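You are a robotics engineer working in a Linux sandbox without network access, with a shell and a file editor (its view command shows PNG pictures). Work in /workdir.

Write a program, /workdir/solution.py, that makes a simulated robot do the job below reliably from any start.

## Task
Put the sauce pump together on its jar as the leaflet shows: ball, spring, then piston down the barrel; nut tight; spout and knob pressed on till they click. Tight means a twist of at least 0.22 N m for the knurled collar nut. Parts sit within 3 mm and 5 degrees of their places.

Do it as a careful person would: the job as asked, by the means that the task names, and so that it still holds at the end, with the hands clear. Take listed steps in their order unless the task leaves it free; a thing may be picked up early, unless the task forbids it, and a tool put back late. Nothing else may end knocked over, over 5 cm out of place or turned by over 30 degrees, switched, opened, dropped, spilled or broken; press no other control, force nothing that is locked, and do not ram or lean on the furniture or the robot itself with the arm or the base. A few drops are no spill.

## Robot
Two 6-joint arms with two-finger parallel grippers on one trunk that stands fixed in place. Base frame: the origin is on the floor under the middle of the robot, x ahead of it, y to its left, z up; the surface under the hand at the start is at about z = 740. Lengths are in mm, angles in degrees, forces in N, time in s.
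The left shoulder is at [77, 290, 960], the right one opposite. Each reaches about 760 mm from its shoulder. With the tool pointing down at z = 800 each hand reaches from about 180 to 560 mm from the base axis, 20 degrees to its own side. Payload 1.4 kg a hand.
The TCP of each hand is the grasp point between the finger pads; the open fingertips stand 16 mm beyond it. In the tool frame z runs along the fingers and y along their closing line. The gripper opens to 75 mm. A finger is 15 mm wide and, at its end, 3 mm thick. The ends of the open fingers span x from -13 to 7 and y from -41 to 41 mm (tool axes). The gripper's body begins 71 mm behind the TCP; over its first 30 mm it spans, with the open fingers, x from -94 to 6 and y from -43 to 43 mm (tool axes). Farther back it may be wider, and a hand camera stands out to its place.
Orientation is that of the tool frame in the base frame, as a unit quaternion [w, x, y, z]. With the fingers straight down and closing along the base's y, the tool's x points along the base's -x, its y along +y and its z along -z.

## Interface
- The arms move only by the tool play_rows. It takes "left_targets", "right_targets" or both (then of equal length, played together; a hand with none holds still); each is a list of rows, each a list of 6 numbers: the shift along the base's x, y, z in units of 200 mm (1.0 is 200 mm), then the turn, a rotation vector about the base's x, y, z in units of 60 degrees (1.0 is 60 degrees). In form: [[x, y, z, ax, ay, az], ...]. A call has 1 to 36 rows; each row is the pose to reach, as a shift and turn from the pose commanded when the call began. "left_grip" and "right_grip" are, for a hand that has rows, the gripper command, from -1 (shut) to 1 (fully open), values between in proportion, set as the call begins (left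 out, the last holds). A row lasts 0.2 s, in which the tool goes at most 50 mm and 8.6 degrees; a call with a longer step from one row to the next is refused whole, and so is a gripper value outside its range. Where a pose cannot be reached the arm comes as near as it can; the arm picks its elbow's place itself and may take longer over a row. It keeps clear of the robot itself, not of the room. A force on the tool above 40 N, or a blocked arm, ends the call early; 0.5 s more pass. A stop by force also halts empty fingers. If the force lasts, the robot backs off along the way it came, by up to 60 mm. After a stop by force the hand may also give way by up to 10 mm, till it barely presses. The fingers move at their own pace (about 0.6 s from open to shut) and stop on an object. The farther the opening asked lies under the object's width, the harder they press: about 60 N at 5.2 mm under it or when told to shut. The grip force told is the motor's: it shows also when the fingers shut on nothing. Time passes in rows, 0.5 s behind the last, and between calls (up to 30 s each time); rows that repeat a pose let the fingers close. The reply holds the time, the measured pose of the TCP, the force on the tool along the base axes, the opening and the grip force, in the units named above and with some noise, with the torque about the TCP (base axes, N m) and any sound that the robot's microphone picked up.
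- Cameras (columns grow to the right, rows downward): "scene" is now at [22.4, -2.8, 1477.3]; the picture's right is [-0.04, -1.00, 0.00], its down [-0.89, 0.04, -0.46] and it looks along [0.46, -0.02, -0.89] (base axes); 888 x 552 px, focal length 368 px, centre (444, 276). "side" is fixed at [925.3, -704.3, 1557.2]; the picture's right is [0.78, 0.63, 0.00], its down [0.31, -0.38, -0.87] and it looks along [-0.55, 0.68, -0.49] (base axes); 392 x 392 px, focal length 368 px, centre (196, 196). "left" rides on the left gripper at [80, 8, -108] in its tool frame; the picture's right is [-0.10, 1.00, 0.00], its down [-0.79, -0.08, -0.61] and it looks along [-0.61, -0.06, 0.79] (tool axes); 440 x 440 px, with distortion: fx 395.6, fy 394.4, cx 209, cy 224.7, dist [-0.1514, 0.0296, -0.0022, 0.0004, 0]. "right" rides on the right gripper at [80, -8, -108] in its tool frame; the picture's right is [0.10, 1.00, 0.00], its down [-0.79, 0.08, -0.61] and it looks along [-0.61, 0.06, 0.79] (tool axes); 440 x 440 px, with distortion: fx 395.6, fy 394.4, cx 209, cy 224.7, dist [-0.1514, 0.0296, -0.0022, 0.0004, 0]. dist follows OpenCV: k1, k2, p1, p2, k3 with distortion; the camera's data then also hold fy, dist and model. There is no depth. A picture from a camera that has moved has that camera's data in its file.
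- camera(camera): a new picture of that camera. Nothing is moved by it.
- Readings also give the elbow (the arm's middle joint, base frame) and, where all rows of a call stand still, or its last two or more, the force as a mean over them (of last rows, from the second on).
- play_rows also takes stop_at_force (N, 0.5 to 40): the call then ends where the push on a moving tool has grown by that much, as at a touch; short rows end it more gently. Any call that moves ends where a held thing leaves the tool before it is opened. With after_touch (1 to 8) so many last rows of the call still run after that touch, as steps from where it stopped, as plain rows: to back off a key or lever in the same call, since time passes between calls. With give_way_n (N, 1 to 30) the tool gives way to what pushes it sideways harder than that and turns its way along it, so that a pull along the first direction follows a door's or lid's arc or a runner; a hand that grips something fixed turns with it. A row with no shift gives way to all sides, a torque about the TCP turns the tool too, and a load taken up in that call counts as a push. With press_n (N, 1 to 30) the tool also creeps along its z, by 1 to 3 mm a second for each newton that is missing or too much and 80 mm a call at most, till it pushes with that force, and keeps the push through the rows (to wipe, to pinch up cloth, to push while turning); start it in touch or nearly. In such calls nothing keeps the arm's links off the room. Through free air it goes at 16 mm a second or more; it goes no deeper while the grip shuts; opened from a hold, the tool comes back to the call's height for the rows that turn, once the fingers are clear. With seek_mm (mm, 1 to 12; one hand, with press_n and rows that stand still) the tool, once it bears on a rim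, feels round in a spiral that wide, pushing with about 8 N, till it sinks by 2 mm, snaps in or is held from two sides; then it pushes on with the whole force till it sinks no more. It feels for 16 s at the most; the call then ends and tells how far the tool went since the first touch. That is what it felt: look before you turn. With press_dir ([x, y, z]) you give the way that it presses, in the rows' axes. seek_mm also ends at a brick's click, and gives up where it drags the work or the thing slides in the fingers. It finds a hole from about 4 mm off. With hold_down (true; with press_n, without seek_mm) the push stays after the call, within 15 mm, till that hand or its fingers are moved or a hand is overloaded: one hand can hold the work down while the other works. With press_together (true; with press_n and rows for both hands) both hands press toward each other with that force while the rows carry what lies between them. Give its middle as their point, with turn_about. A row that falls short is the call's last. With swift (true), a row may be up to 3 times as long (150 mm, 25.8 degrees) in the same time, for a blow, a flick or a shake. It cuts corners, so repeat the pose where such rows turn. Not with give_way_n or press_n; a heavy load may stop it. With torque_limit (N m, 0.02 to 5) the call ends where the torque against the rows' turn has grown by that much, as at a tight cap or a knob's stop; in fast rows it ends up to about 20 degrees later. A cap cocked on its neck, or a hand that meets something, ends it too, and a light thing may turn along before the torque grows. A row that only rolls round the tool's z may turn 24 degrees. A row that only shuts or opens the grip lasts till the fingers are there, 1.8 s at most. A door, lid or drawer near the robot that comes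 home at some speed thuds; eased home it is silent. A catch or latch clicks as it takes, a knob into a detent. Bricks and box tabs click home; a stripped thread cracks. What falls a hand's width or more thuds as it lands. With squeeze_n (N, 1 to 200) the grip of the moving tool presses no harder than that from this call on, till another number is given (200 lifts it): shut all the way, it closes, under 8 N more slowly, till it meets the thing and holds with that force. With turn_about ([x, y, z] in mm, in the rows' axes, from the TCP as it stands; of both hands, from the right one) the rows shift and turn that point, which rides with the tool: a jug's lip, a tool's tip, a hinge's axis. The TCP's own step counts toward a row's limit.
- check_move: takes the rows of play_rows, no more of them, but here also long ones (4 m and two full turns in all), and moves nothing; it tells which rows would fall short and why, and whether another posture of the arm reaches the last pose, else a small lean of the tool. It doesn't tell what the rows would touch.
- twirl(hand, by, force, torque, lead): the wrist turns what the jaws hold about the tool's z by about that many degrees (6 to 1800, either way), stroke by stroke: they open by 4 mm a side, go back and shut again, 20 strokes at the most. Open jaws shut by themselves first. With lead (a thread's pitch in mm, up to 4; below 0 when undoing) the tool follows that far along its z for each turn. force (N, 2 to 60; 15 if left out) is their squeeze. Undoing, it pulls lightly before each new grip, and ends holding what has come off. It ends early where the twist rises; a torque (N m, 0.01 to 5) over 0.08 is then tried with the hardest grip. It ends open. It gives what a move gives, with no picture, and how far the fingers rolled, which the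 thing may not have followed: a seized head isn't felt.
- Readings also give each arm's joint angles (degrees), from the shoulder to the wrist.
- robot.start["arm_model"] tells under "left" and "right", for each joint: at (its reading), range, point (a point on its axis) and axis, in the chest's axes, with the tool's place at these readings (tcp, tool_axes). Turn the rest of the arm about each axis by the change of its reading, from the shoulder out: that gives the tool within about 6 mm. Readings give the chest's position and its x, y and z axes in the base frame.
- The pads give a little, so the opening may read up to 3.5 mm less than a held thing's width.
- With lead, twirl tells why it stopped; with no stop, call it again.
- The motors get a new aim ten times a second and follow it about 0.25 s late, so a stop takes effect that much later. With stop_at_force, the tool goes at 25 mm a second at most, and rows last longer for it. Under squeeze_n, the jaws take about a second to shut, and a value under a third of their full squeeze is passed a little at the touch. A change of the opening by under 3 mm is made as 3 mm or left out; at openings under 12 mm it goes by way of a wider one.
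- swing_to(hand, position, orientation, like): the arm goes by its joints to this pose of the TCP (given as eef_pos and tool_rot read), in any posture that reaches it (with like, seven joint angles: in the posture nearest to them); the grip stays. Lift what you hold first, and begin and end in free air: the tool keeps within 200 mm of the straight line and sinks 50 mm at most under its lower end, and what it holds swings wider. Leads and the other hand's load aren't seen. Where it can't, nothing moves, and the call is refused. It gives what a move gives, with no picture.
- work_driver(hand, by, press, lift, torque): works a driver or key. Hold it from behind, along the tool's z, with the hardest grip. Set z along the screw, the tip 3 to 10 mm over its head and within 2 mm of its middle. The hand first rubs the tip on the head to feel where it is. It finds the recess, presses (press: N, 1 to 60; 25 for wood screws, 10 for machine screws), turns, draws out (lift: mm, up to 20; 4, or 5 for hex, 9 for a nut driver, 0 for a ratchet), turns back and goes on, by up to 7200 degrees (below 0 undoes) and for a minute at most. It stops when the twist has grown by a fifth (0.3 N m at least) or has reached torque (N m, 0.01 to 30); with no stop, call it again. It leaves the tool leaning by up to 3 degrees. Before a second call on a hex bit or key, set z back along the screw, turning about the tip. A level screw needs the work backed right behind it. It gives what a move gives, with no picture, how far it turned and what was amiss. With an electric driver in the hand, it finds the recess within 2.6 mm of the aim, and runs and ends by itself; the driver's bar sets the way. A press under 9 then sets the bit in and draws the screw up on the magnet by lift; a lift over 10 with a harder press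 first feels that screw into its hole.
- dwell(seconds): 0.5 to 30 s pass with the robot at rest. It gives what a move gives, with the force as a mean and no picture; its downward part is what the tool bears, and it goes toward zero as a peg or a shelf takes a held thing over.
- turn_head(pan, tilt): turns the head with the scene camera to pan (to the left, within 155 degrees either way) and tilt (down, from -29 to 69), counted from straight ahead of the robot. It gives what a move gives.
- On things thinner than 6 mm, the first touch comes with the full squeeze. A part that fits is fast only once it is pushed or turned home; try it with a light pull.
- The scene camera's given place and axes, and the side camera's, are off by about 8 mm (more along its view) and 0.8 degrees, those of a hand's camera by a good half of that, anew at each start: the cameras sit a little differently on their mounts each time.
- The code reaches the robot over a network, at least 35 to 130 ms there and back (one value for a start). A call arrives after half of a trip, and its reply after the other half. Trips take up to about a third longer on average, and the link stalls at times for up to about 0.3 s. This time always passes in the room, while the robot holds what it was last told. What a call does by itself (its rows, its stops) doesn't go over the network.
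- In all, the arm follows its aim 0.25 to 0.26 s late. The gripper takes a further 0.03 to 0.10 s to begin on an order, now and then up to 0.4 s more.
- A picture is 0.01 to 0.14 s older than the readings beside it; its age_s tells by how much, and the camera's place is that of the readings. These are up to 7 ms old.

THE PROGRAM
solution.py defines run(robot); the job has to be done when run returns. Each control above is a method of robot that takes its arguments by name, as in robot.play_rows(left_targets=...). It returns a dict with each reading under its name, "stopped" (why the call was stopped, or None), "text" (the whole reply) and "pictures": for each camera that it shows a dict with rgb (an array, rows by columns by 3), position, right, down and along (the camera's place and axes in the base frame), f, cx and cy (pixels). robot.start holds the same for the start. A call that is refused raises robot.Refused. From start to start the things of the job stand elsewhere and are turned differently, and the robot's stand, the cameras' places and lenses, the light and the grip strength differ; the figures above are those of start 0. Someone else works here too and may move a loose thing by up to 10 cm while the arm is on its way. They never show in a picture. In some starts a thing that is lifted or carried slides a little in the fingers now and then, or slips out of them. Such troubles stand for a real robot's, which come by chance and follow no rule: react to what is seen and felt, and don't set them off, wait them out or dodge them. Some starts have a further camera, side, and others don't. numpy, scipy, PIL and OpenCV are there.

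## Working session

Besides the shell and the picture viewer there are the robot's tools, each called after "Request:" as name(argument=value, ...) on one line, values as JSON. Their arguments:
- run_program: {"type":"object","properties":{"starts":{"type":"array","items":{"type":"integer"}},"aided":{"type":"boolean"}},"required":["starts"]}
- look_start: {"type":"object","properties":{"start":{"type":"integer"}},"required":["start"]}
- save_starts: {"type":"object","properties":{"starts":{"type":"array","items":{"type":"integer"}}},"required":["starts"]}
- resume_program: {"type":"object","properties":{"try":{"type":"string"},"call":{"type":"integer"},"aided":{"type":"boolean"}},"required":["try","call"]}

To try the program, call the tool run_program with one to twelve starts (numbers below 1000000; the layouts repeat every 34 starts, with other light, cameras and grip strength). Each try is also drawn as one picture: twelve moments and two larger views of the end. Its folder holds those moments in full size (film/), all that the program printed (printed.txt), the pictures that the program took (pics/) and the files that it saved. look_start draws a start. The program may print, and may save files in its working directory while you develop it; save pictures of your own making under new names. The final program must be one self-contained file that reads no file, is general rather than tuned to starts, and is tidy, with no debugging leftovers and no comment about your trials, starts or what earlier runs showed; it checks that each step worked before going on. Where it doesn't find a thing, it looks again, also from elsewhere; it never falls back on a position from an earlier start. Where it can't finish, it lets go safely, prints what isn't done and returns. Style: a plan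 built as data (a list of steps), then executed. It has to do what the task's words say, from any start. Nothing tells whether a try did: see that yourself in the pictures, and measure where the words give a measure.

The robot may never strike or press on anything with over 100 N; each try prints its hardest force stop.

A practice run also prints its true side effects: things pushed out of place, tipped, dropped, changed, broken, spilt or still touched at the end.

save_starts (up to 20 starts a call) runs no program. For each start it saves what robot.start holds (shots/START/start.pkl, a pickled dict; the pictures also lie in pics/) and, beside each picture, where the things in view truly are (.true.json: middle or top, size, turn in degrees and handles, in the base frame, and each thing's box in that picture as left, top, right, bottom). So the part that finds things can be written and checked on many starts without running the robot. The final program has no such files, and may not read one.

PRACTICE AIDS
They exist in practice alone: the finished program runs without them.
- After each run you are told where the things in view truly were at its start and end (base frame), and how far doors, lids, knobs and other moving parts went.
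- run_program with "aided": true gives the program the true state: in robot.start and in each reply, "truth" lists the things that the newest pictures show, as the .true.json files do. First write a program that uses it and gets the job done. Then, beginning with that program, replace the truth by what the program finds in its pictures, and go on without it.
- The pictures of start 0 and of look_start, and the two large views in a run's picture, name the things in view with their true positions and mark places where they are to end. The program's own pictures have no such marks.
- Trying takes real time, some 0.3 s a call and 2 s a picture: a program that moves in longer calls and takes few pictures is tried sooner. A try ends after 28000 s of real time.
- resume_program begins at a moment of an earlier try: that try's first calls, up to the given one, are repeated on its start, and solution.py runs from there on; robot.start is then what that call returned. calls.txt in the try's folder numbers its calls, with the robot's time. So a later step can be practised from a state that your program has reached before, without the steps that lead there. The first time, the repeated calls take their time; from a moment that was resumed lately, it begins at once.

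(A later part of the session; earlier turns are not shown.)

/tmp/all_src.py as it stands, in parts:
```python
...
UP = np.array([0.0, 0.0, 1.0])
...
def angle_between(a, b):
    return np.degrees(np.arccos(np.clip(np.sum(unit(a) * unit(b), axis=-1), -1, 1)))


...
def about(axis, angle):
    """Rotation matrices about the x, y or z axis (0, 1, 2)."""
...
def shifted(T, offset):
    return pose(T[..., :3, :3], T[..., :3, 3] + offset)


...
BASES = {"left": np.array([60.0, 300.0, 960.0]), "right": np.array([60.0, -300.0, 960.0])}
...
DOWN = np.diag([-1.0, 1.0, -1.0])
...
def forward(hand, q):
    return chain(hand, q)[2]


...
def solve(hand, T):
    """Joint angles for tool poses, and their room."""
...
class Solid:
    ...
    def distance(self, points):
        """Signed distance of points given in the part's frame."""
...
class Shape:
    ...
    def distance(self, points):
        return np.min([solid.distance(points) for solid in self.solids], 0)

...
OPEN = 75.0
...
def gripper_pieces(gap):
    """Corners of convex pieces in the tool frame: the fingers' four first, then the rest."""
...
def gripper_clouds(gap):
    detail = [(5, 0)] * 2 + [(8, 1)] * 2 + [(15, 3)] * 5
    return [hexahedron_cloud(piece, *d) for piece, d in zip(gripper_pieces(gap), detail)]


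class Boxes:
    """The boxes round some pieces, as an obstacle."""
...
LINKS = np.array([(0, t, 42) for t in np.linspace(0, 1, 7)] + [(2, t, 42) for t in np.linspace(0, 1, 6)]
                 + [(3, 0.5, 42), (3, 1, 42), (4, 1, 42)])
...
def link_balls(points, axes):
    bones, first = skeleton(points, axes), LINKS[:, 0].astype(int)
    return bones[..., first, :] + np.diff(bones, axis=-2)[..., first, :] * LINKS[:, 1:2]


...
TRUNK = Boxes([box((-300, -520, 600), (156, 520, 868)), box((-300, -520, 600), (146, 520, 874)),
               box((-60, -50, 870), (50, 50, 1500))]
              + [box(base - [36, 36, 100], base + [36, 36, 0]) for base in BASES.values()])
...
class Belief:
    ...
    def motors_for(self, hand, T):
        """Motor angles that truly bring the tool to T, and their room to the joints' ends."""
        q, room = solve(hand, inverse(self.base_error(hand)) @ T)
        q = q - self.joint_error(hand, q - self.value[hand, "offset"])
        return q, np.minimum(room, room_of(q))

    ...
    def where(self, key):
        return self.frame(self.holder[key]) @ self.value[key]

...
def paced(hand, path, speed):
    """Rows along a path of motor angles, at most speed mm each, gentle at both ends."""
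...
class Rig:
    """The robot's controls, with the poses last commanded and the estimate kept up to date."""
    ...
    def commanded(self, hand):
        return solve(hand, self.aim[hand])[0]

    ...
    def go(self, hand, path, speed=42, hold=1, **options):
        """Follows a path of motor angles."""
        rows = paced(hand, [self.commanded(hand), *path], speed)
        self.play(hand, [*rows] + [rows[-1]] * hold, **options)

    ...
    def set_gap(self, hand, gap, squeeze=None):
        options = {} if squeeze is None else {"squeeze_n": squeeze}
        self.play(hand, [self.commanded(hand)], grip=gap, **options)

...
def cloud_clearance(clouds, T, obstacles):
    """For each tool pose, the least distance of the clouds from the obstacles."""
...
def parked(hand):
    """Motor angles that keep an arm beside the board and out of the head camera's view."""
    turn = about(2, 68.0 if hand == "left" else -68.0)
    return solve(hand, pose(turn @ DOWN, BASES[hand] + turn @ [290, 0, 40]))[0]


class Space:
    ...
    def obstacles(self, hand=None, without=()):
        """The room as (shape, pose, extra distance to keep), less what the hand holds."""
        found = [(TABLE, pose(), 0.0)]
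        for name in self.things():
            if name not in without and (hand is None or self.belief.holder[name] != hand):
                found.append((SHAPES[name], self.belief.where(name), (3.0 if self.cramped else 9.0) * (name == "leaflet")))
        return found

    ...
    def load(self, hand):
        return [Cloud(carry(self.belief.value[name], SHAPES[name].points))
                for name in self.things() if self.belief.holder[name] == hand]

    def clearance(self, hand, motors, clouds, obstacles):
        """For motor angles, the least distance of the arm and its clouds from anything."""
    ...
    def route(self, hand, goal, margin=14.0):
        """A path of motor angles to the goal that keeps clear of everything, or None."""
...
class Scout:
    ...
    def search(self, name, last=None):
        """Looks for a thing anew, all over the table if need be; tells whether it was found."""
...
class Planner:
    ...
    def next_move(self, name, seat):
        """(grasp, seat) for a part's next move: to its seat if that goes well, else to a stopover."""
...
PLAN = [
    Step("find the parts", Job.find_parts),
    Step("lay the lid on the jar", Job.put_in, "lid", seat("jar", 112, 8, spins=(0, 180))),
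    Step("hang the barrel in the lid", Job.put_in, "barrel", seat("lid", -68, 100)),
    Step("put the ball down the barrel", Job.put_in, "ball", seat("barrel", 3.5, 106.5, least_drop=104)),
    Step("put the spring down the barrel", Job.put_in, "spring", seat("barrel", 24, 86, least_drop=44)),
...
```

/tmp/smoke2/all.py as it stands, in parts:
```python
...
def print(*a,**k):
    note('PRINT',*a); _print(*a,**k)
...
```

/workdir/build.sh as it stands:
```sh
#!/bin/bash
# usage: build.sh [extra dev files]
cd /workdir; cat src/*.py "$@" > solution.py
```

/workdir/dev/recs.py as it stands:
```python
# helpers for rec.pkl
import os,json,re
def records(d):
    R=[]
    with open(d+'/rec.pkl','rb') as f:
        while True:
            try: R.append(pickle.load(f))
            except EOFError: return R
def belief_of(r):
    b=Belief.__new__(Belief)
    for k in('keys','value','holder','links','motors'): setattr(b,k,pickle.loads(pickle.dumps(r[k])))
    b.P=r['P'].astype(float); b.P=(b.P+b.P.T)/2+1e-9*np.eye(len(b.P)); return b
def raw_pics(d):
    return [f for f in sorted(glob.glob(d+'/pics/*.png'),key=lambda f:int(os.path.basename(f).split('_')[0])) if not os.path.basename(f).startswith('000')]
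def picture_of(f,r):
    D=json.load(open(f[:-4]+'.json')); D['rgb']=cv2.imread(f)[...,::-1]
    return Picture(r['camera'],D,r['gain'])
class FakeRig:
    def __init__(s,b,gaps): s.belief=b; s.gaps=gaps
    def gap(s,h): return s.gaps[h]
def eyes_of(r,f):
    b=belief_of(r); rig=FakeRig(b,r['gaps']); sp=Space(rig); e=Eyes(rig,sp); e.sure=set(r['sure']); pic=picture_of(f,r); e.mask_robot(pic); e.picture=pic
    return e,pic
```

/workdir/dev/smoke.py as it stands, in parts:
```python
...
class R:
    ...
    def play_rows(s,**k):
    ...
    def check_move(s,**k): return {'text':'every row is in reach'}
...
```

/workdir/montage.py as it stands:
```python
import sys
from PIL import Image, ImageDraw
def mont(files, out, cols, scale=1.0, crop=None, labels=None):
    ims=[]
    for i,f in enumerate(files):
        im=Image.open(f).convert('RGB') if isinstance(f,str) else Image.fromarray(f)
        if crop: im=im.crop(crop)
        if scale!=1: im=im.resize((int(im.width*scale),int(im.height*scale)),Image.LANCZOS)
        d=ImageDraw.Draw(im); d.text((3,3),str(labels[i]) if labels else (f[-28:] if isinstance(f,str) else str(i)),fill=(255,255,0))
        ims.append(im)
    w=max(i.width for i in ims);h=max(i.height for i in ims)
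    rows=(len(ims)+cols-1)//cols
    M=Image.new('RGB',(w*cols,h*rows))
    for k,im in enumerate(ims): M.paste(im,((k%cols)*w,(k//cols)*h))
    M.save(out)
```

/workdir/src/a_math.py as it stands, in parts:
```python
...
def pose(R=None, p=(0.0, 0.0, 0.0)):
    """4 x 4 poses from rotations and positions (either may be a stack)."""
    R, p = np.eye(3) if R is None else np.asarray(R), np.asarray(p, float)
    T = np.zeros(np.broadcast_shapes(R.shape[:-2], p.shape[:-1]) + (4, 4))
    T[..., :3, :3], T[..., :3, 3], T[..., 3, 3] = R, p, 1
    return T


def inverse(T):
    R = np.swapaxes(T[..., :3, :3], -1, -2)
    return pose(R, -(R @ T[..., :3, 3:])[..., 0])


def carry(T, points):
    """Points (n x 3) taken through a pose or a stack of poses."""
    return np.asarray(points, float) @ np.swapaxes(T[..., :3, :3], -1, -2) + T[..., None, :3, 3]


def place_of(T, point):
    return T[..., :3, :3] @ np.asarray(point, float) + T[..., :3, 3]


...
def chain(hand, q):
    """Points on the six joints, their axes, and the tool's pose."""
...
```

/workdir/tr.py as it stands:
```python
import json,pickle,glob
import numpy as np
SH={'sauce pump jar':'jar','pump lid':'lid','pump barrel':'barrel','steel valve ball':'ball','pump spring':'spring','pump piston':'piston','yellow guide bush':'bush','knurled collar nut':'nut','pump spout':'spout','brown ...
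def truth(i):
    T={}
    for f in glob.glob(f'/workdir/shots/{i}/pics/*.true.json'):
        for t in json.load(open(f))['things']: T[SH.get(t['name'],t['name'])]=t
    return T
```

```bash
cd /workdir && cat > /tmp/a.py <<'E'
exec(open('/workdir/dev/lib.py').read()); exec(open('/workdir/dev/recs.py').read())
D=pickle.load(open('runs/031_start0/chk.pkl','rb'))
print(D[0][2][:700]); print(D[5][2][:700])
np.set_printoptions(precision=1,suppress=True,linewidth=200)
for d,n,h in (('runs/032_start176',136,'right'),('runs/032_start175',86,'left'),('runs/032_start175',92,'left'),('runs/032_start176',90,'right'),('runs/032_start176',91,'right')):
    r=[x for x in records(d) if x['n']==n][0]; q=r['motors'][h]; P,A,T=chain(h,q)
    print(d,n,q,T[:3,3],T[:3,2]*100,r['gaps'][h])
    print('  trunk',[round(float(cloud_clearance([c],T[None],[(TRUNK,pose(),0.)])[0]),1) for c in gripper_clouds(r['gaps'][h])])
    print('  own',Boxes(gripper_pieces(OPEN)[4:]).distance(carry(inverse(T),link_balls(P,A)))-LINKS[:,2])
    print('  links to trunk',TRUNK.distance(link_balls(P,A))-42, 'cam',place_of(T,[80,0,-108]))
E
python3 /tmp/a.py; grep -n "BASES\b.*=\|^SHOULDER\|^UPPER_ARM\|^FOREARM\|^WRIST\|^HAND\|^JOINT_" src/a_math.py
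```

```text
left hand would fall short: row 1, 2, 3, 4, 5, 6, 7, 8, 9, 10, 11, 12, 13, 14, 15, 16, 17, 18, 19, 20, 21, 22, 23, 24, 25, 26, 27, 28, 29, 30, 31, 32, 33, 34, 35, 36 (row 1: the arm would meet the robot's body; short by 6.0 mm and 1.0 degrees; no clear posture reaches the last pose from here)
left hand would fall short: row 1, 2, 3, 4, 5, 6, 7, 8, 9, 10, 11, 12, 13, 14, 15, 16, 17, 18, 19, 20, 21, 22, 23, 24, 25, 26, 27, 28, 29, 30, 31, 32, 33, 34, 35, 36 (row 1: the arm would meet the robot's body; short by 9.0 mm and 3.0 degrees; no clear posture reaches the last pose from here)
runs/032_start176 136 [ 38.7   8.3  57.  -95.3  -7.2 -10.7] [ 300.1 -124.   794.1] [ 46.5  21.2 -86. ] 47.4
  trunk [25.0, 25.0, 25.0, 25.0, 25.0, 25.0, 25.0, -6.0, 13.7]
  own [112.7 136.9 143.5 159.7 183.4 212.6 245.6 188.9 150.7 112.4  74.2  35.9  -2.3 -39.  -74.  -15. ]
  links to trunk [-42.    1.5  45.1  88.6 132.2 175.7 178.7 160.5 159.4 158.7 143.  134.6 128.6 108.7  94.  144.3] cam [ 188.2 -177.4  846.1]
runs/032_start175 86 [-52.2  28.7  24.5 -44.4 -12.7  51.4] [175.8  36.5 809.7] [-26.6  -1.7 -96.4] 62.7
  trunk [10.7, 10.3, 16.3, 15.9, 23.5, 25.0, 25.0, 25.0, 25.0]
  own [181.2 169.4 161.3 162.6 173.1 184.1 198.8 153.6 117.3  82.4  50.3  21.7  -3.5 -39.6 -74.  -26.1]
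  links to trunk [-42.   -3.4  36.4  78.5 121.7 132.2 125.3 121.7 127.6 136.6 148.4 162.5 156.9 125.8  97.6 122.2] cam [127.4  38.2 935. ]
runs/032_start175 92 [-52.3  27.8  23.8 -43.1 -12.6  51.5] [177.   34.3 816.7] [-26.   -2.  -96.5] 62.7
  trunk [12.0, 11.7, 17.4, 17.1, 24.4, 25.0, 25.0, 25.0, 25.0]
  own [180.8 170.6 161.7 162.2 171.9 183.4 197.5 152.3 116.   81.1  49.3  21.1  -3.5 -39.6 -74.  -26.1]
  links to trunk [-42.   -3.1  36.8  79.  122.1 133.  126.  120.6 126.2 135.3 147.4 161.9 163.2 131.7 102.7 126.4] cam [127.8  36.5 941.8]
runs/032_start176 90 [ 52.7  31.3  26.6 -50.8  12.1 -50.3] [177.  -34.4 785.8] [-24.    3.2 -97. ] 62.7
  trunk [12.9, 11.4, 17.7, 16.1, 22.1, 25.0, 25.0, 25.0, 25.0]
  own [182.3 169.1 164.6 169.3 180.5 189.3 205.7 160.3 123.9  88.7  55.6  24.9  -3.4 -39.5 -74.  -26.5]
  links to trunk [-42.   -4.4  35.   77.3 120.4 128.  121.5 121.6 127.7 136.4 147.2 156.4 137.2 107.7  82.3 110.6] cam [125.3 -40.4 909.7]
runs/032_start176 91 [ 52.8  28.6  25.8 -46.7  12.4 -50.5] [173.6 -36.  804.3] [-25.1   2.5 -96.8] 40.3
  trunk [9.0, 8.0, 14.2, 13.1, 19.6, 25.0, 25.0, 25.0, 25.0]
  own [181.  166.1 159.7 162.7 174.9 185.5 201.3 156.  119.7  84.7  52.3  22.9  -3.4 -39.6 -74.  -26.4]
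  links to trunk [-42.   -3.4  36.5  78.7 121.8 130.9 123.8 119.  124.4 133.  144.2 157.6 150.6 119.6  91.5 116.4] cam [123.3 -41.  928.9]
133:BASES = {"left": np.array([60.0, 300.0, 960.0]), "right": np.array([60.0, -300.0, 960.0])}
134:SHOULDER = np.array([20.0, 0.0, 0.0])
135:UPPER_ARM = np.array([0.0, 0.0, 264.0])
136:FOREARM = np.array([245.0, 0.0, 60.0])
137:WRIST = np.array([0.0, 0.0, -74.0])
138:HAND = np.array([44.0, 0.0, 166.3])
141:JOINT_LOW = np.array([-145.0, -88.0, -88.0, -178.0, -88.0, -118.0])
142:JOINT_HIGH = np.array([145.0, 118.0, 85.0, -2.0, 88.0, 118.0])
```

```bash
cd /workdir && cat > /tmp/a.py <<'E'
exec(open('/workdir/dev/lib.py').read()); import re
D=pickle.load(open('runs/031_start0/chk.pkl','rb'))
rows=[]
for gap,T,t in D:
    m=re.search(r'short: row (\d+)',t)
    if not m: continue
    k=int(m.group(1))-1
    if k<1 or 'body' not in t: continue
    cl=[float(cloud_clearance([c],T[k][None],[(TRUNK,pose(),0.)])[0]) for c in gripper_clouds(gap)]
    j=int(np.argmin(np.array(cl)-np.r_[7.5,7.5,[0]*7])); c=gripper_clouds(gap)[j]; P=carry(T[k],c.points); p=P[TRUNK.distance(P).argmin()]
    rows.append((j,round(p[2]),round(p[1]),round(cl[j],1),gap,round(angle_between(T[k][:3,2],-UP))))
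for j in sorted({r[0] for r in rows}):
    print('piece',j,' '.join('z%d y%d %.1f g%d;'%r[1:5] for r in sorted(rows) if r[0]==j))
E
python3 /tmp/a.py; python3 -c "
from montage import mont
mont(['runs/032_start176/o%03d_right.jpg'%n for n in (132,133,135,136)],'v/m.png',4,0.4)"
```

```text
piece 0 z746 y10 -4.9 g75; z748 y30 -21.9 g30; z752 y-82 0.6 g75; z755 y474 -27.2 g30; z758 y116 -6.1 g30; z772 y93 -4.4 g30; z778 y49 -0.7 g30; z787 y85 0.2 g30; z791 y95 2.7 g75; z791 y428 3.5 g75; z791 y471 -9.0 g75; z793 y-83 3.3 g75; z808 y108 6.0 g75; z810 y413 6.2 g30; z811 y35 3.4 g75; z813 y3 2.9 g30; z823 y-58 1.9 g75; z823 y-58 5.7 g75; z825 y41 2.3 g75; z826 y-55 3.3 g30; z827 y118 1.6 g30; z832 y-15 4.6 g75; z833 y490 -29.3 g75; z838 y120 5.1 g30; z844 y84 4.3 g30; z845 y438 1.8 g75; z863 y130 2.5 g75; z866 y-29 1.0 g30; z867 y12 2.1 g75;
piece 1 z755 y-15 -12.4 g30; z766 y75 -13.4 g30; z771 y142 -3.1 g30; z774 y9 -5.7 g30; z775 y-43 0.1 g75; z775 y106 3.1 g30; z798 y-44 2.1 g30; z798 y18 4.5 g75; z800 y-3 3.8 g30; z804 y51 5.1 g30; z806 y123 3.8 g75; z806 y164 5.0 g75; z806 y478 -41.9 g75; z810 y-7 8.1 g30; z810 y464 -56.0 g75; z817 y11 6.1 g30; z823 y2 3.4 g75; z824 y464 5.1 g30; z830 y438 2.5 g75; z833 y117 5.4 g75; z833 y498 -12.3 g75; z835 y24 3.4 g75; z835 y89 4.5 g75; z841 y475 -4.5 g30; z842 y467 -25.0 g75; z851 y124 3.9 g75; z852 y148 5.7 g75; z860 y37 4.3 g75;
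piece 2 z867 y-42 -2.5 g30;
piece 3 z845 y487 -24.4 g75; z866 y-23 -1.0 g30;
piece 4 z804 y38 -11.0 g75; z804 y210 -8.3 g75; z805 y455 -65.6 g30; z805 y491 -32.4 g75; z806 y462 -54.0 g75; z808 y476 -40.9 g30; z810 y13 -15.5 g30; z810 y30 -11.2 g30; z810 y480 -41.8 g30; z811 y-78 -9.0 g30; z813 y31 -13.9 g30; z818 y-66 -11.3 g75; z818 y-25 -8.0 g75; z820 y-13 -15.5 g30; z822 y58 -13.5 g30; z822 y145 -12.0 g75; z822 y165 -10.7 g75; z823 y52 -12.6 g75; z825 y-48 -11.6 g75; z825 y393 -14.4 g30; z826 y-34 -10.5 g75; z826 y440 -27.9 g30; z827 y473 -41.0 g30; z828 y-23 -10.0 g75; z828 y138 -14.3 g30; z830 y154 -14.2 g30; z831 y-36 -11.0 g30; z831 y38 -9.8 g75; z831 y83 -14.1 g30; z835 y-31 -10.5 g75; z836 y430 -14.2 g75; z837 y79 -9.0 g75; z837 y126 -7.4 g30; z839 y-45 -11.2 g75; z839 y425 -28.8 g30; z839 y478 -20.5 g75; z839 y491 -30.3 g30; z840 y-34 -9.1 g75; z841 y-16 -10.7 g75; z841 y453 -24.5 g30; z844 y-24 -10.8 g75; z846 y33 -13.1 g30; z846 y103 -14.9 g30; z848 y101 -6.2 g75; z848 y443 -17.2 g75; z849 y76 -7.2 g75; z849 y142 -7.0 g30; z851 y34 -9.9 g30; z854 y25 -10.9 g75; z854 y35 -16.5 g30; z854 y168 -11.2 g75; z856 y-141 -12.2 g30; z856 y-21 -12.7 g30; z856 y155 -12.2 g75; z858 y136 -4.4 g30; z858 y178 -7.2 g75; z858 y398 -9.4 g30; z858 y445 -10.3 g75; z859 y68 -9.7 g75; z860 y18 -10.7 g75; z860 y128 -8.3 g30; z861 y84 -4.3 g30; z862 y51 -8.7 g75; z862 y93 -4.2 g75; z863 y175 -7.7 g75; z864 y20 -6.5 g30; z864 y114 -10.7 g75; z865 y109 -5.6 g75; z867 y88 -10.3 g30; z867 y96 -4.3 g30; z867 y142 -4.1 g30; z868 y402 -3.2 g75; z869 y-117 -7.6 g30; z869 y140 -1.9 g75; z872 y-68 -4.9 g75; z872 y12 -4.9 g30; z872 y83 -5.3 g75;
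piece 7 z813 y198 -11.8 g75; z828 y148 -18.6 g75; z829 y404 -3.9 g75; z834 y186 -13.2 g30; z834 y235 -18.1 g30; z838 y128 -15.0 g30; z842 y14 -5.0 g75; z844 y152 -17.4 g30; z844 y193 -20.8 g30; z846 y138 -13.3 g30; z851 y497 -25.7 g75; z854 y-84 -22.9 g30; z854 y46 -15.7 g30; z854 y101 -14.7 g75; z855 y427 -7.9 g75; z856 y-115 -20.7 g75; z857 y-70 -14.0 g30; z857 y102 -19.8 g75; z857 y145 -11.4 g30; z858 y139 -13.0 g30; z859 y114 -12.4 g75; z859 y411 -9.4 g30; z861 y-108 -9.7 g30; z861 y465 -15.6 g75; z865 y186 -11.8 g30; z866 y158 -11.3 g30; z868 y-148 -8.7 g30; z869 y240 -4.8 g75; z870 y180 -6.8 g75; z871 y193 -6.2 g75; z873 y179 -3.6 g30; z874 y-95 -2.9 g30;
```

View /workdir/v/m.png

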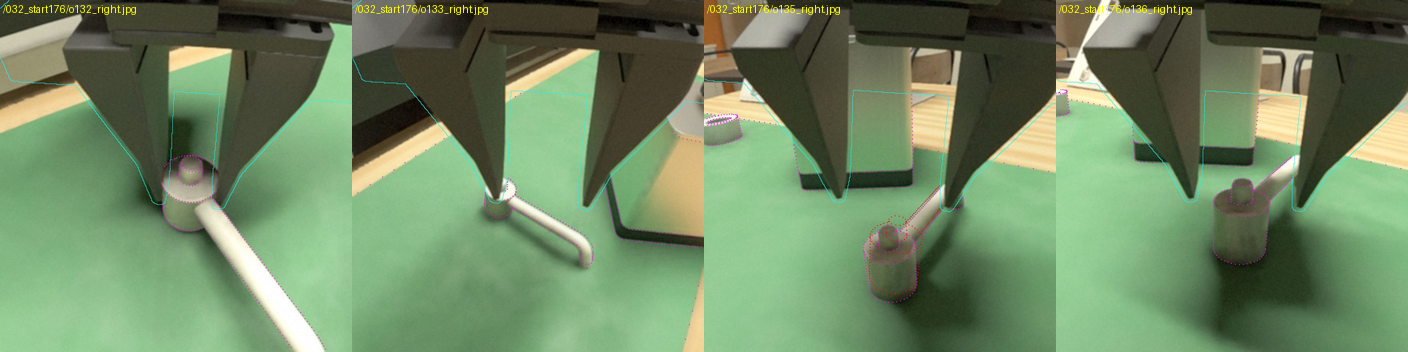

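```bash
cd /workdir && sed -n '/^class Picture/,/^class View/p' src/d_vision.py; cat > dev/p10.py <<'E'

import pickle
def note(*a): pass
def run(robot):
    rig=Rig(robot); rs=np.random.RandomState(int(robot.start['left_eef_pos'][0]*10)); out=[]
    h='left'
    rig.go('right',[parked('right')])
    rig.go(h,[solve(h,pose(DOWN,[330,150,950]))[0]])
    for gap in (75,45,20):
        rig.set_gap(h,gap,200); n=0
        while n<110:
            y=rs.uniform(-60,150); z=rs.uniform(750,860)
            R=about(1,rs.uniform(5,35))@about(0,rs.uniform(-15,15))@about(2,rs.uniform(-35,35))@DOWN
            down=rs.rand()<.25
            if down:
                x=rs.uniform(175,240); R=about(1,rs.uniform(-20,15))@about(0,rs.uniform(-15,15))@about(2,rs.uniform(-35,35))@DOWN
                T=np.array([pose(R,[x,y,z]) for z in np.linspace(830,725,36)])
            else: T=np.array([pose(R,[x,y,z]) for x in np.linspace(205,135,36)])
            q,room=solve(h,T)
            if room.min()<1: continue
            r=robot.check_move(**rig.rows(h,q)); n+=1
            out.append((gap,T,r['text']))
    pickle.dump(out,open('chk.pkl','wb')); print(len(out))
    R=about(1,15.)@DOWN; at=lambda x:solve(h,pose(R,[x,40,860]))[0]
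    rig.go(h,[solve(h,pose(R,[220,40,950]))[0],at(220)]); print(rig.reply['left_eef_pos'])
    for k in range(2):
        rows=rig.rows(h,[at(x) for x in (210,200,190,180,170,160,160)]); r=robot.play_rows(**rows); print(r['text'][:200],r['left_eef_pos'],r['stopped'])
        if k==0:
            for dx in (0,2,5,10,15,20): print(dx,robot.check_move(left_targets=[[dx/200,0,0,0,0,0]])['text'][:130])
        r=robot.play_rows(left_targets=[[dx/200,0,0,0,0,0] for dx in (10,20,30,40,40,40)]); print(r['text'][:100],r['left_eef_pos'])
        break
E
./build.sh dev/p10.py
```

```text
class Picture:
    """One camera picture with the maps that models are matched against."""

    def __init__(self, camera, data, gain):
        self.camera = camera
        self.rgb = np.asarray(data["rgb"], np.float32)
        self.size = np.array(self.rgb.shape[1::-1])
        self.focal = np.array([data["f"], data.get("fy", data["f"])], float)
        self.centre = np.array([data["cx"], data["cy"]], float) - 0.5
        self.lens = np.array(data.get("dist", np.zeros(5)), float)
        self.clear = np.full(self.rgb.shape[:2], 1e4, np.float32)  # depth at which the robot is
        self.edges = Edges(self.rgb)
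        self.gain = self._white_balance() if gain is None else gain
        self.colours = self._colours()
        self.ground = np.maximum(self.colours["green"], self.colours["wood"])
        self.wires = {}

    def _white_balance(self):
        """Channel gains that give the green board its usual colour."""
        r, g, b = np.moveaxis(self.rgb, -1, 0)
        green = self.rgb[(g > 1.25 * r) & (g > 1.15 * b) & (g > 45)]
        if len(green) < 3000:
            return None
        green = green[green[:, 1] >= np.median(green[:, 1])]
        return (BOARD_RGB / np.median(green, 0)).astype(np.float32)

    def _colours(self):
        rgb = cv2.GaussianBlur(self.rgb, (0, 0), 0.8) * (1 if self.gain is None else self.gain)
        r, g, b = np.moveaxis(np.log(rgb + 6), -1, 0)
        red, sallow, warm, light = r - g, g - b, r - b, rgb.max(-1)
        green = ramp(-red, 0.14, 0.28) * ramp(sallow, 0.1, 0.25) * ramp(warm, -0.4, -0.25)
        yellow = ramp(sallow - 0.6 * red, 0.42, 0.58) * ramp(red, -0.15, -0.03) * ramp(red, 0.45, 0.33)
        brown = np.maximum(ramp(red - 0.45 * sallow, 0.08, 0.2), ramp(warm, 0.7, 0.9) * ramp(red, 0.2, 0.3))
        brown *= ramp(light, 200, 160)
        wood = (ramp(warm, 0.2, 0.32) * ramp(red, -0.12, -0.04) * ramp(sallow, 0.17, 0.26)
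                * (1 - yellow) * (1 - brown) * ramp(light, 60, 100))
        grey = ramp(np.abs(red), 0.28, 0.16) * ramp(np.abs(sallow - 0.15), 0.38, 0.25)
        colours = {
            "green": green,
            "wood": wood,
            "yellow": yellow * ramp(light, 45, 90),
            "blue": ramp(-warm, 0.18, 0.4),
            "brown": brown,
            "black": ramp(light, 115, 80) * (1 - green * ramp(light, 25, 45)) * (1 - brown),
            "white": grey * (1 - wood) * ramp(light, 50, 90),
        }
        colours["steel"] = (1 - np.maximum(green, wood)) * ramp(light, 25, 50)
        colours["mirror"] = 1 - green
        return colours

    def wire(self, depth):
        """Where fine dense texture fills the picture, as a spring's coils do at this depth."""
        pitch = int(round(SPRING_PITCH * self.focal[0] / depth))
        if pitch not in self.wires:
            e = self.edges
            contrast = np.sqrt(np.sum(e.gx ** 2 + e.gy ** 2, -1)) - 2 * e.grain
            dense = ramp(contrast / e.level, 0.02, 0.09).astype(np.float32) * (self.clear > depth)
            dense = cv2.morphologyEx(dense, cv2.MORPH_CLOSE, disk(1.3 * pitch + 1))
            dense = cv2.morphologyEx(dense, cv2.MORPH_OPEN, disk(1.6 * pitch + 2))
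            dense = cv2.erode(dense, disk(3))
            self.wires[pitch] = dense, Edges(np.dstack([100 + 100 * dense] * 3))
        return self.wires[pitch]

    def coils(self, step):
        """Where stripes follow each other by this step in pixels, as a spring's coils do from close by."""
        key = int(round(norm(step))), int(round(heading(step) / 4)) % 45
        if key not in self.wires:
            e, (x, y) = self.edges, unit(step).astype(np.float32)
            across = norm(e.gx * x + e.gy * y) - 0.3 * norm(e.gy * x - e.gx * y) - e.grain
            stripes = np.sqrt(np.maximum(across, 0) / e.level).astype(np.float32)
            stripes = cv2.morphologyEx(stripes, cv2.MORPH_CLOSE, stroke(step))
            stripes = cv2.morphologyEx(stripes, cv2.MORPH_OPEN, stroke(3 * step))
            stripes = cv2.morphologyEx(stripes, cv2.MORPH_OPEN, stroke(0.8 * step[::-1] * [1, -1]))
            dense = ramp(stripes, 0.1, 0.55).astype(np.float32)
            self.wires[key] = dense, Edges(np.dstack([150 + 100 * dense] * 3))
        return self.wires[key]

    def project(self, points):
        """Pixels of points given in the camera's frame."""
        xy = points[..., :2] / np.maximum(points[..., 2:], 5.0)
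        r2 = np.minimum(np.sum(xy ** 2, -1, keepdims=True), 1.5)
        k1, k2, p1, p2, _ = self.lens
        bent = xy * (1 + k1 * r2 + k2 * r2 ** 2 + 2 * xy @ [[p2], [p1]]) + r2 * [p2, p1]
        return bent * self.focal + self.centre

    def ray(self, uv, rounds=5):
        """Directions, in the camera's frame, through pixels."""
        rays = np.concatenate([(uv - self.centre) / self.focal, np.ones_like(uv[..., :1])], -1)
        for _ in range(rounds):
            rays[..., :2] += (uv - self.project(rays * 100)) / self.focal
        return rays

    def shows(self, uv, depth):
        ij = np.clip(np.rint(uv).astype(int), 0, self.size - 1)
        inside = np.all((uv >= 3) & (uv < self.size - 4), -1)
        return inside & (self.clear[ij[..., 1], ij[..., 0]] > depth)

    def block(self, corners, grow):
        """Marks what lies behind a convex piece of the robot (corners in the camera's frame)."""
        if corners[:, 2].min() < 10:
            return
        uv = self.project((corners[:, None] + corners).reshape(-1, 3) / 2)
        hull = cv2.convexHull(np.rint(np.clip(uv, -3e3, 3e3)).astype(np.int32))
        mask = cv2.fillConvexPoly(np.zeros(self.clear.shape, np.uint8), hull, 1)
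        v, u = np.nonzero(cv2.polylines(mask, [hull], True, 1, 2 * grow + 1))
        planes = ConvexHull(corners).equations
        planes = planes[planes[:, 3] > 0]
        slope = self.ray(np.c_[u, v].astype(float), 2) @ planes[:, :3].T
        depth = np.max(planes[:, 3] / np.maximum(-slope, 1e-3), -1, initial=0)
        self.clear[v, u] = np.minimum(self.clear[v, u], np.minimum(depth, corners[:, 2].max()) - 1)


def coil_step(picture, T):
    """The step in pixels from one coil of the spring at T to the next."""
    middle = SHAPES["spring"].middle
    return np.diff(picture.project(carry(T, [middle, middle + SPRING_PITCH * UP])), axis=0)[0]


class View:
```

Request:
run_program(starts=[0,1], aided=true)

```text
start 0: the program ran to its end; ended at 56 s after 344 calls; force stops 0; side effects: none; picture: runs/033_start0/film.png
truly, at the start (base frame, mm): sauce pump jar middle [465.0, -15.0, 810.0], turned -85.0 degrees; pump lid middle [518.0, 331.0, 766.0], turned 149.0 degrees; pump barrel middle [362.0, 383.0, 805.0], turned 107.0 degrees; steel valve ball middle [308.0, 215.0, 772.0], turned -90.0 degrees; pump spring middle [249.0, 255.0, 782.0], turned 58.0 degrees; pump piston middle [512.0, 127.0, 793.0], turned 74.0 degrees; yellow guide bush middle [426.0, -142.0, 762.0], turned 41.0 degrees; knurled collar nut middle [269.0, -189.0, 765.0], turned -61.0 degrees; pump spout middle [440.0, -269.0, 779.0], turned -70.0 degrees; brown pump knob middle [257.0, -352.0, 760.0], turned -46.0 degrees; green pump board middle [389.0, 55.0, 759.0], turned -90.0 degrees
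truly, at the end (base frame, mm): sauce pump jar middle [465.0, -15.0, 810.0], turned -85.0 degrees; pump lid middle [518.0, 331.0, 766.0], turned 149.0 degrees; pump barrel middle [362.0, 383.0, 805.0], turned 107.0 degrees; steel valve ball middle [308.0, 215.0, 772.0], turned -90.0 degrees; pump spring middle [249.0, 255.0, 782.0], turned 58.0 degrees; pump piston middle [512.0, 127.0, 793.0], turned 74.0 degrees; yellow guide bush middle [426.0, -142.0, 762.0], turned 41.0 degrees; knurled collar nut middle [269.0, -189.0, 765.0], turned -61.0 degrees; pump spout middle [440.0, -269.0, 779.0], turned -70.0 degrees; brown pump knob middle [257.0, -352.0, 760.0], turned -46.0 degrees; green pump board middle [389.0, 55.0, 759.0], turned -90.0 degrees
330
[220.7, 39.9, 861.3]
time_s: 53.5
left_eef_pos: [176.2, 41.6, 858.4]
left_tool_rot: [-0.131, 0.0, 0.991, 0.004]
left_ft_force: [1.8, -0.3, -0.3]
left_moment: [0.01, 0.0, -0.05]
left_finger_gap: 20.0
left_finger_force: 0.2 [176.2, 41.6, 858.4] None
0 every row is in reach
2 every row is in reach
5 every row is in reach
10 every row is in reach
15 every row is in reach
20 every row is in reach
time_s: 56.1
left_eef_pos: [214.2, 39.5, 860.2]
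left_tool_rot: [-0.13, -0.001, 0.992, -0.004]
left_f [214.2, 39.5, 860.2]

start 1: the program ran to its end; ended at 33 s after 344 calls; force stops 0; side effects: none; picture: runs/033_start1/film.png
truly, at the start (base frame, mm): sauce pump jar middle [494.0, 118.0, 810.0], turned -20.0 degrees; pump lid middle [382.0, 474.0, 766.0], turned 40.0 degrees; pump barrel middle [531.0, 254.0, 805.0], turned -53.0 degrees; steel valve ball middle [309.0, 260.0, 772.0], turned -87.0 degrees; pump spring middle [280.0, 64.0, 782.0], turned 38.0 degrees; pump piston middle [371.0, 225.0, 793.0], turned -99.0 degrees; yellow guide bush middle [278.0, -59.0, 762.0], turned 31.0 degrees; knurled collar nut middle [291.0, -289.0, 765.0], turned 108.0 degrees; pump spout middle [462.0, -218.0, 779.0], turned -67.0 degrees; brown pump knob middle [510.0, -284.0, 760.0], turned -28.0 degrees; green pump board middle [397.0, 104.0, 759.0], turned -87.0 degrees
truly, at the end (base frame, mm): sauce pump jar middle [494.0, 118.0, 810.0], turned -20.0 degrees; pump lid middle [382.0, 474.0, 766.0], turned 40.0 degrees; pump barrel middle [531.0, 254.0, 805.0], turned -53.0 degrees; steel valve ball middle [309.0, 260.0, 772.0], turned -87.0 degrees; pump spring middle [280.0, 64.0, 782.0], turned 38.0 degrees; pump piston middle [371.0, 225.0, 793.0], turned -99.0 degrees; yellow guide bush middle [278.0, -59.0, 762.0], turned 31.0 degrees; knurled collar nut middle [291.0, -289.0, 765.0], turned 108.0 degrees; pump spout middle [462.0, -218.0, 779.0], turned -67.0 degrees; brown pump knob middle [510.0, -284.0, 760.0], turned -28.0 degrees; green pump board middle [397.0, 104.0, 759.0], turned -87.0 degrees
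330
[222.4, 40.5, 860.8]
time_s: 30.6
left_eef_pos: [176.0, 40.6, 858.7]
left_tool_rot: [-0.133, 0.001, 0.991, 0.003]
left_ft_force: [1.5, -2.4, -0.2]
left_moment: [0.05, 0.03, -0.04]
left_finger_gap: 20.0
left_finger_force:  [176.0, 40.6, 858.7] None
0 every row is in reach
2 every row is in reach
5 every row is in reach
10 every row is in reach
15 every row is in reach
20 every row is in reach
time_s: 32.6
left_eef_pos: [213.3, 39.1, 861.6]
left_tool_rot: [-0.132, 0.0, 0.991, -0.004]
left_ft_ [213.3, 39.1, 861.6]
```

```bash
cd /workdir && cat > /tmp/a.py <<'E'
exec(open('/workdir/dev/lib.py').read()); import re
from scipy.optimize import least_squares
D=[d for f in('031_start0','033_start0','033_start1') for d in pickle.load(open(f'runs/{f}/chk.pkl','rb'))]
S=[]
for gap,T,t in D:
    m=re.search(r'short: row (\d+)',t)
    if not m: continue
    k=int(m.group(1))-1
    if k<1 or 'body' not in t or abs(T[0,1,3])>300: continue
    X=T[k].copy(); X[:3,3]=(T[k,:3,3]+T[k-1,:3,3])/2
    S.append((gap,X))
print(len(S))
P=[[carry(X,c.points) for c in gripper_clouds(gap)] for gap,X in S]
def dist(p,f,lo,hi):
    dx=p[:,0]-f; dz=np.maximum(lo-p[:,2],p[:,2]-hi)
    return (np.hypot(np.maximum(dx,0),np.maximum(dz,0))+np.minimum(np.maximum(dx,dz),0)).min()
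grp=[0,0,1,1,2,3,3,4,4]
def res(x,full=False):
    d=np.array([[dist(p,*x[:3])-x[3+g] for p,g in zip(ps,grp)] for ps in P])
    return d if full else d.min(1)
r=least_squares(res,[148,805,868,15,15,0,0,0],loss='soft_l1',diff_step=1e-3,x_scale=1)
print(r.x.round(1)); d=res(r.x,True); j=d.argmin(1)
for k in range(9):
    if (j==k).any(): print(k,(j==k).sum(),np.percentile(d.min(1)[j==k],[0,5,50,95,100]).round(1))
E
python3 /tmp/a.py
```

```text
775
[  161.7   794.5   859.      0.5     0.2   -12.6 -1195.     -9.7]
0 205 [-3.  -1.2  0.   1.3  2.1]
1 180 [-2.2 -1.1 -0.   1.2  2. ]
2 115 [-2.2 -1.7  0.   2.1 18.1]
3 105 [-3.  -1.5 -0.1  1.7  4.8]
4 22 [-3.9 -3.7 -0.2  1.8  3.6]
7 148 [-9.7 -4.3  0.1  4.2  6.5]
```

```bash
cd /workdir && cat > dev/p11.py <<'E'

import re
def note(*a): pass
def run(robot):
    rig=Rig(robot); h='left'
    rig.go('right',[parked('right')])
    rig.go(h,[solve(h,pose(DOWN,[330,150,950]))[0]])
    R=forward(h,[-52.3,27.8,23.8,-43.1,-12.6,51.5])[:3,:3]
    for gap in (75,62.7,30):
        rig.set_gap(h,gap,200); out=[]
        for z in (780,800,810,817,830,850,870,890):
            xs=np.linspace(205,135,36); T=np.array([pose(R,[x,34.3,z]) for x in xs]); q,room=solve(h,T)
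            m=re.search(r'short: row (\d+)',robot.check_move(**rig.rows(h,q))['text'])
            k=int(m.group(1))-1 if m else 35
            out.append('z%d x%.0f d%.0f'%(z,xs[k],cloud_clearance(gripper_clouds(gap)[:4],T[k][None],[(TRUNK,pose(),0.)])[0]))
        print(gap,out)
E
./build.sh dev/p11.py
```

```text
(no output)
```

Request:
run_program(starts=[175], aided=true)

```text
start 175: the program ran to its end; ended at 9 s after 29 calls; force stops 0; side effects: none; picture: runs/034_start175/film.png
truly, at the start (base frame, mm): sauce pump jar middle [389.0, -40.0, 810.0], turned 166.0 degrees; pump lid middle [374.0, 419.0, 766.0], turned 102.0 degrees; pump barrel middle [482.0, 311.0, 805.0], turned -101.0 degrees; steel valve ball middle [266.0, 215.0, 772.0], turned -91.0 degrees; pump spring middle [480.0, 209.0, 782.0], turned 176.0 degrees; pump piston middle [531.0, 171.0, 776.0], turned 16.0 degrees; yellow guide bush middle [181.0, 36.0, 756.0], turned 1.0 degrees; knurled collar nut middle [198.0, -275.0, 765.0], turned 180.0 degrees; pump spout middle [391.0, -271.0, 779.0], turned -71.0 degrees; brown pump knob middle [279.0, -342.0, 760.0], turned -147.0 degrees; green pump board middle [344.0, 54.0, 759.0], turned -91.0 degrees; sauce pump leaflet middle [646.0, 334.0, 873.0], turned -95.0 degrees
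truly, at the end (base frame, mm): sauce pump jar middle [389.0, -40.0, 810.0], turned 166.0 degrees; pump lid middle [374.0, 419.0, 766.0], turned 102.0 degrees; pump barrel middle [482.0, 311.0, 805.0], turned -101.0 degrees; steel valve ball middle [266.0, 215.0, 772.0], turned -91.0 degrees; pump spring middle [480.0, 209.0, 782.0], turned 176.0 degrees; pump piston middle [531.0, 171.0, 776.0], turned 16.0 degrees; yellow guide bush middle [181.0, 36.0, 756.0], turned 1.0 degrees; knurled collar nut middle [198.0, -275.0, 765.0], turned 180.0 degrees; pump spout middle [391.0, -271.0, 779.0], turned -71.0 degrees; brown pump knob middle [279.0, -342.0, 760.0], turned -147.0 degrees; green pump board middle [344.0, 54.0, 759.0], turned -91.0 degrees; sauce pump leaflet middle [646.0, 334.0, 873.0], turned -95.0 degrees
75 ['z780 x163 d-2', 'z800 x169 d4', 'z810 x171 d6', 'z817 x171 d6', 'z830 x171 d6', 'z850 x171 d6', 'z870 x171 d6', 'z890 x135 d-3']
62.7 ['z780 x163 d-2', 'z800 x169 d4', 'z810 x171 d6', 'z817 x171 d6', 'z830 x171 d6', 'z850 x171 d6', 'z870 x171 d6', 'z890 x135 d-2']
30 ['z780 x163 d-2', 'z800 x169 d4', 'z810 x171 d6', 'z817 x171 d6', 'z830 x171 d6', 'z850 x171 d6', 'z870 x171 d6', 'z890 x135 d-2']
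```

```bash
cd /workdir && cat > /tmp/a.py <<'E'
exec(open('/workdir/dev/plan.py').read().split("if __name__")[0]); exec(open('/workdir/dev/recs.py').read())
np.set_printoptions(precision=1,suppress=True,linewidth=200)
job=load(175,glob.glob('runs/032_start175/cp06_*')[0]); b=job.belief
R=records('runs/032_start175')
for n in (84,85,91,92):
    r=[x for x in R if x['n']==n][0]; b2=belief_of(r)
    for k in('keys','value','holder','links','motors','P'): setattr(b,k,getattr(b2,k))
    for h in BASES: job.rig.aim[h]=forward(h,b.motors[h])
    g,stop=job.planner.next_move('bush',PLAN[6].seat); T=b.where('bush')@g.ready; job.planner.tried.append(('bush',g.hand,T))
    print(n,g.hand,round(g.cost,2),g.hold.width,T[:3,3],T[:3,2]*100,'cramped',job.space.cramped)
    for h in (0,12,26,40):
        q=b.motors_for(g.hand,shifted(T,h*UP))[0]; F=forward(g.hand,q)
        print('   ',h,F[:3,3],job.space.clearance(g.hand,q[None],gripper_clouds(75),job.space.obstacles(g.hand)),cloud_clearance(gripper_clouds(75)[:2],F[None],[(TRUNK,pose(),0.)]))
    path=job.space.route(g.hand,q)
    if path:
        rows=paced(g.hand,[job.rig.commanded(g.hand),*path],42); F=forward(g.hand,rows); print(len(path),cloud_clearance(gripper_clouds(75)[:2],F,[(TRUNK,pose(),0.)])[-12:],F[-6:,:3,3].ravel())
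E
python3 /tmp/a.py
```

```text
84 left 5.35 41 [173.6  39.6 766.2] [-22.3   0.1 -97.5] cramped False
    0 [174.6  34.  771.6] [4.8] [9.]
    12 [174.8  34.2 783.7] [13.7] [9.2]
    26 [175.   34.4 797.7] [14.] [9.5]
    40 [175.3  34.7 811.8] [14.2] [9.7]
3 [25.  25.  25.  25.  25.  25.  25.  25.  25.  21.7 14.1  9.7] [227.3  12.2 836.9 213.8  17.3 828.3 200.6  22.8 821.4 187.7  28.7 815.9 179.4  32.7 813.  175.3  34.7 811.8]
85 left 7.35 41 [173.6  39.5 766.2] [-22.3   0.1 -97.5] cramped False
    0 [174.6  34.  771.6] [4.8] [9.]
    12 [174.8  34.2 783.7] [13.7] [9.2]
    26 [175.   34.4 797.8] [14.] [9.5]
    40 [175.3  34.6 811.8] [14.2] [9.7]
3 [25.  25.  25.  25.  25.  25.  25.  25.  21.9 10.8 10.5  9.7] [218.6   9.2 874.2 202.9  18.5 868.2 187.8  27.9 864.  176.3  34.9 853.7 176.   34.2 825.8 175.3  34.6 811.8]
91 left 10.21 41 [174.8  40.2 765.2] [-21.9  -0.2 -97.6] cramped False
    0 [175.7  34.7 770.6] [3.] [9.8]
    12 [175.9  34.8 782.7] [12.] [10.]
    26 [176.2  35.1 796.7] [14.8] [10.3]
    40 [176.4  35.3 810.8] [15.] [10.5]
3 [25.  25.  25.  25.  25.  25.  25.  25.  17.5 14.1 12.1 10.5] [176.3  44.2 919.7 177.6  38.9 920.9 180.1  33.8 893.1 180.   32.3 851.8 178.   33.8 824.4 176.4  35.3 810.8]
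92 left 11.86 41 [173.2  39.4 766.4] [-22.5   0.1 -97.4] cramped False
    0 [174.1  33.8 771.9] [5.1] [8.6]
    12 [174.3  34.  784. ] [13.3] [8.8]
    26 [174.6  34.2 798. ] [13.6] [9.1]
    40 [174.8  34.4 812.1] [13.8] [9.3]
1 [9.3] [174.8  34.4 812.1]
```

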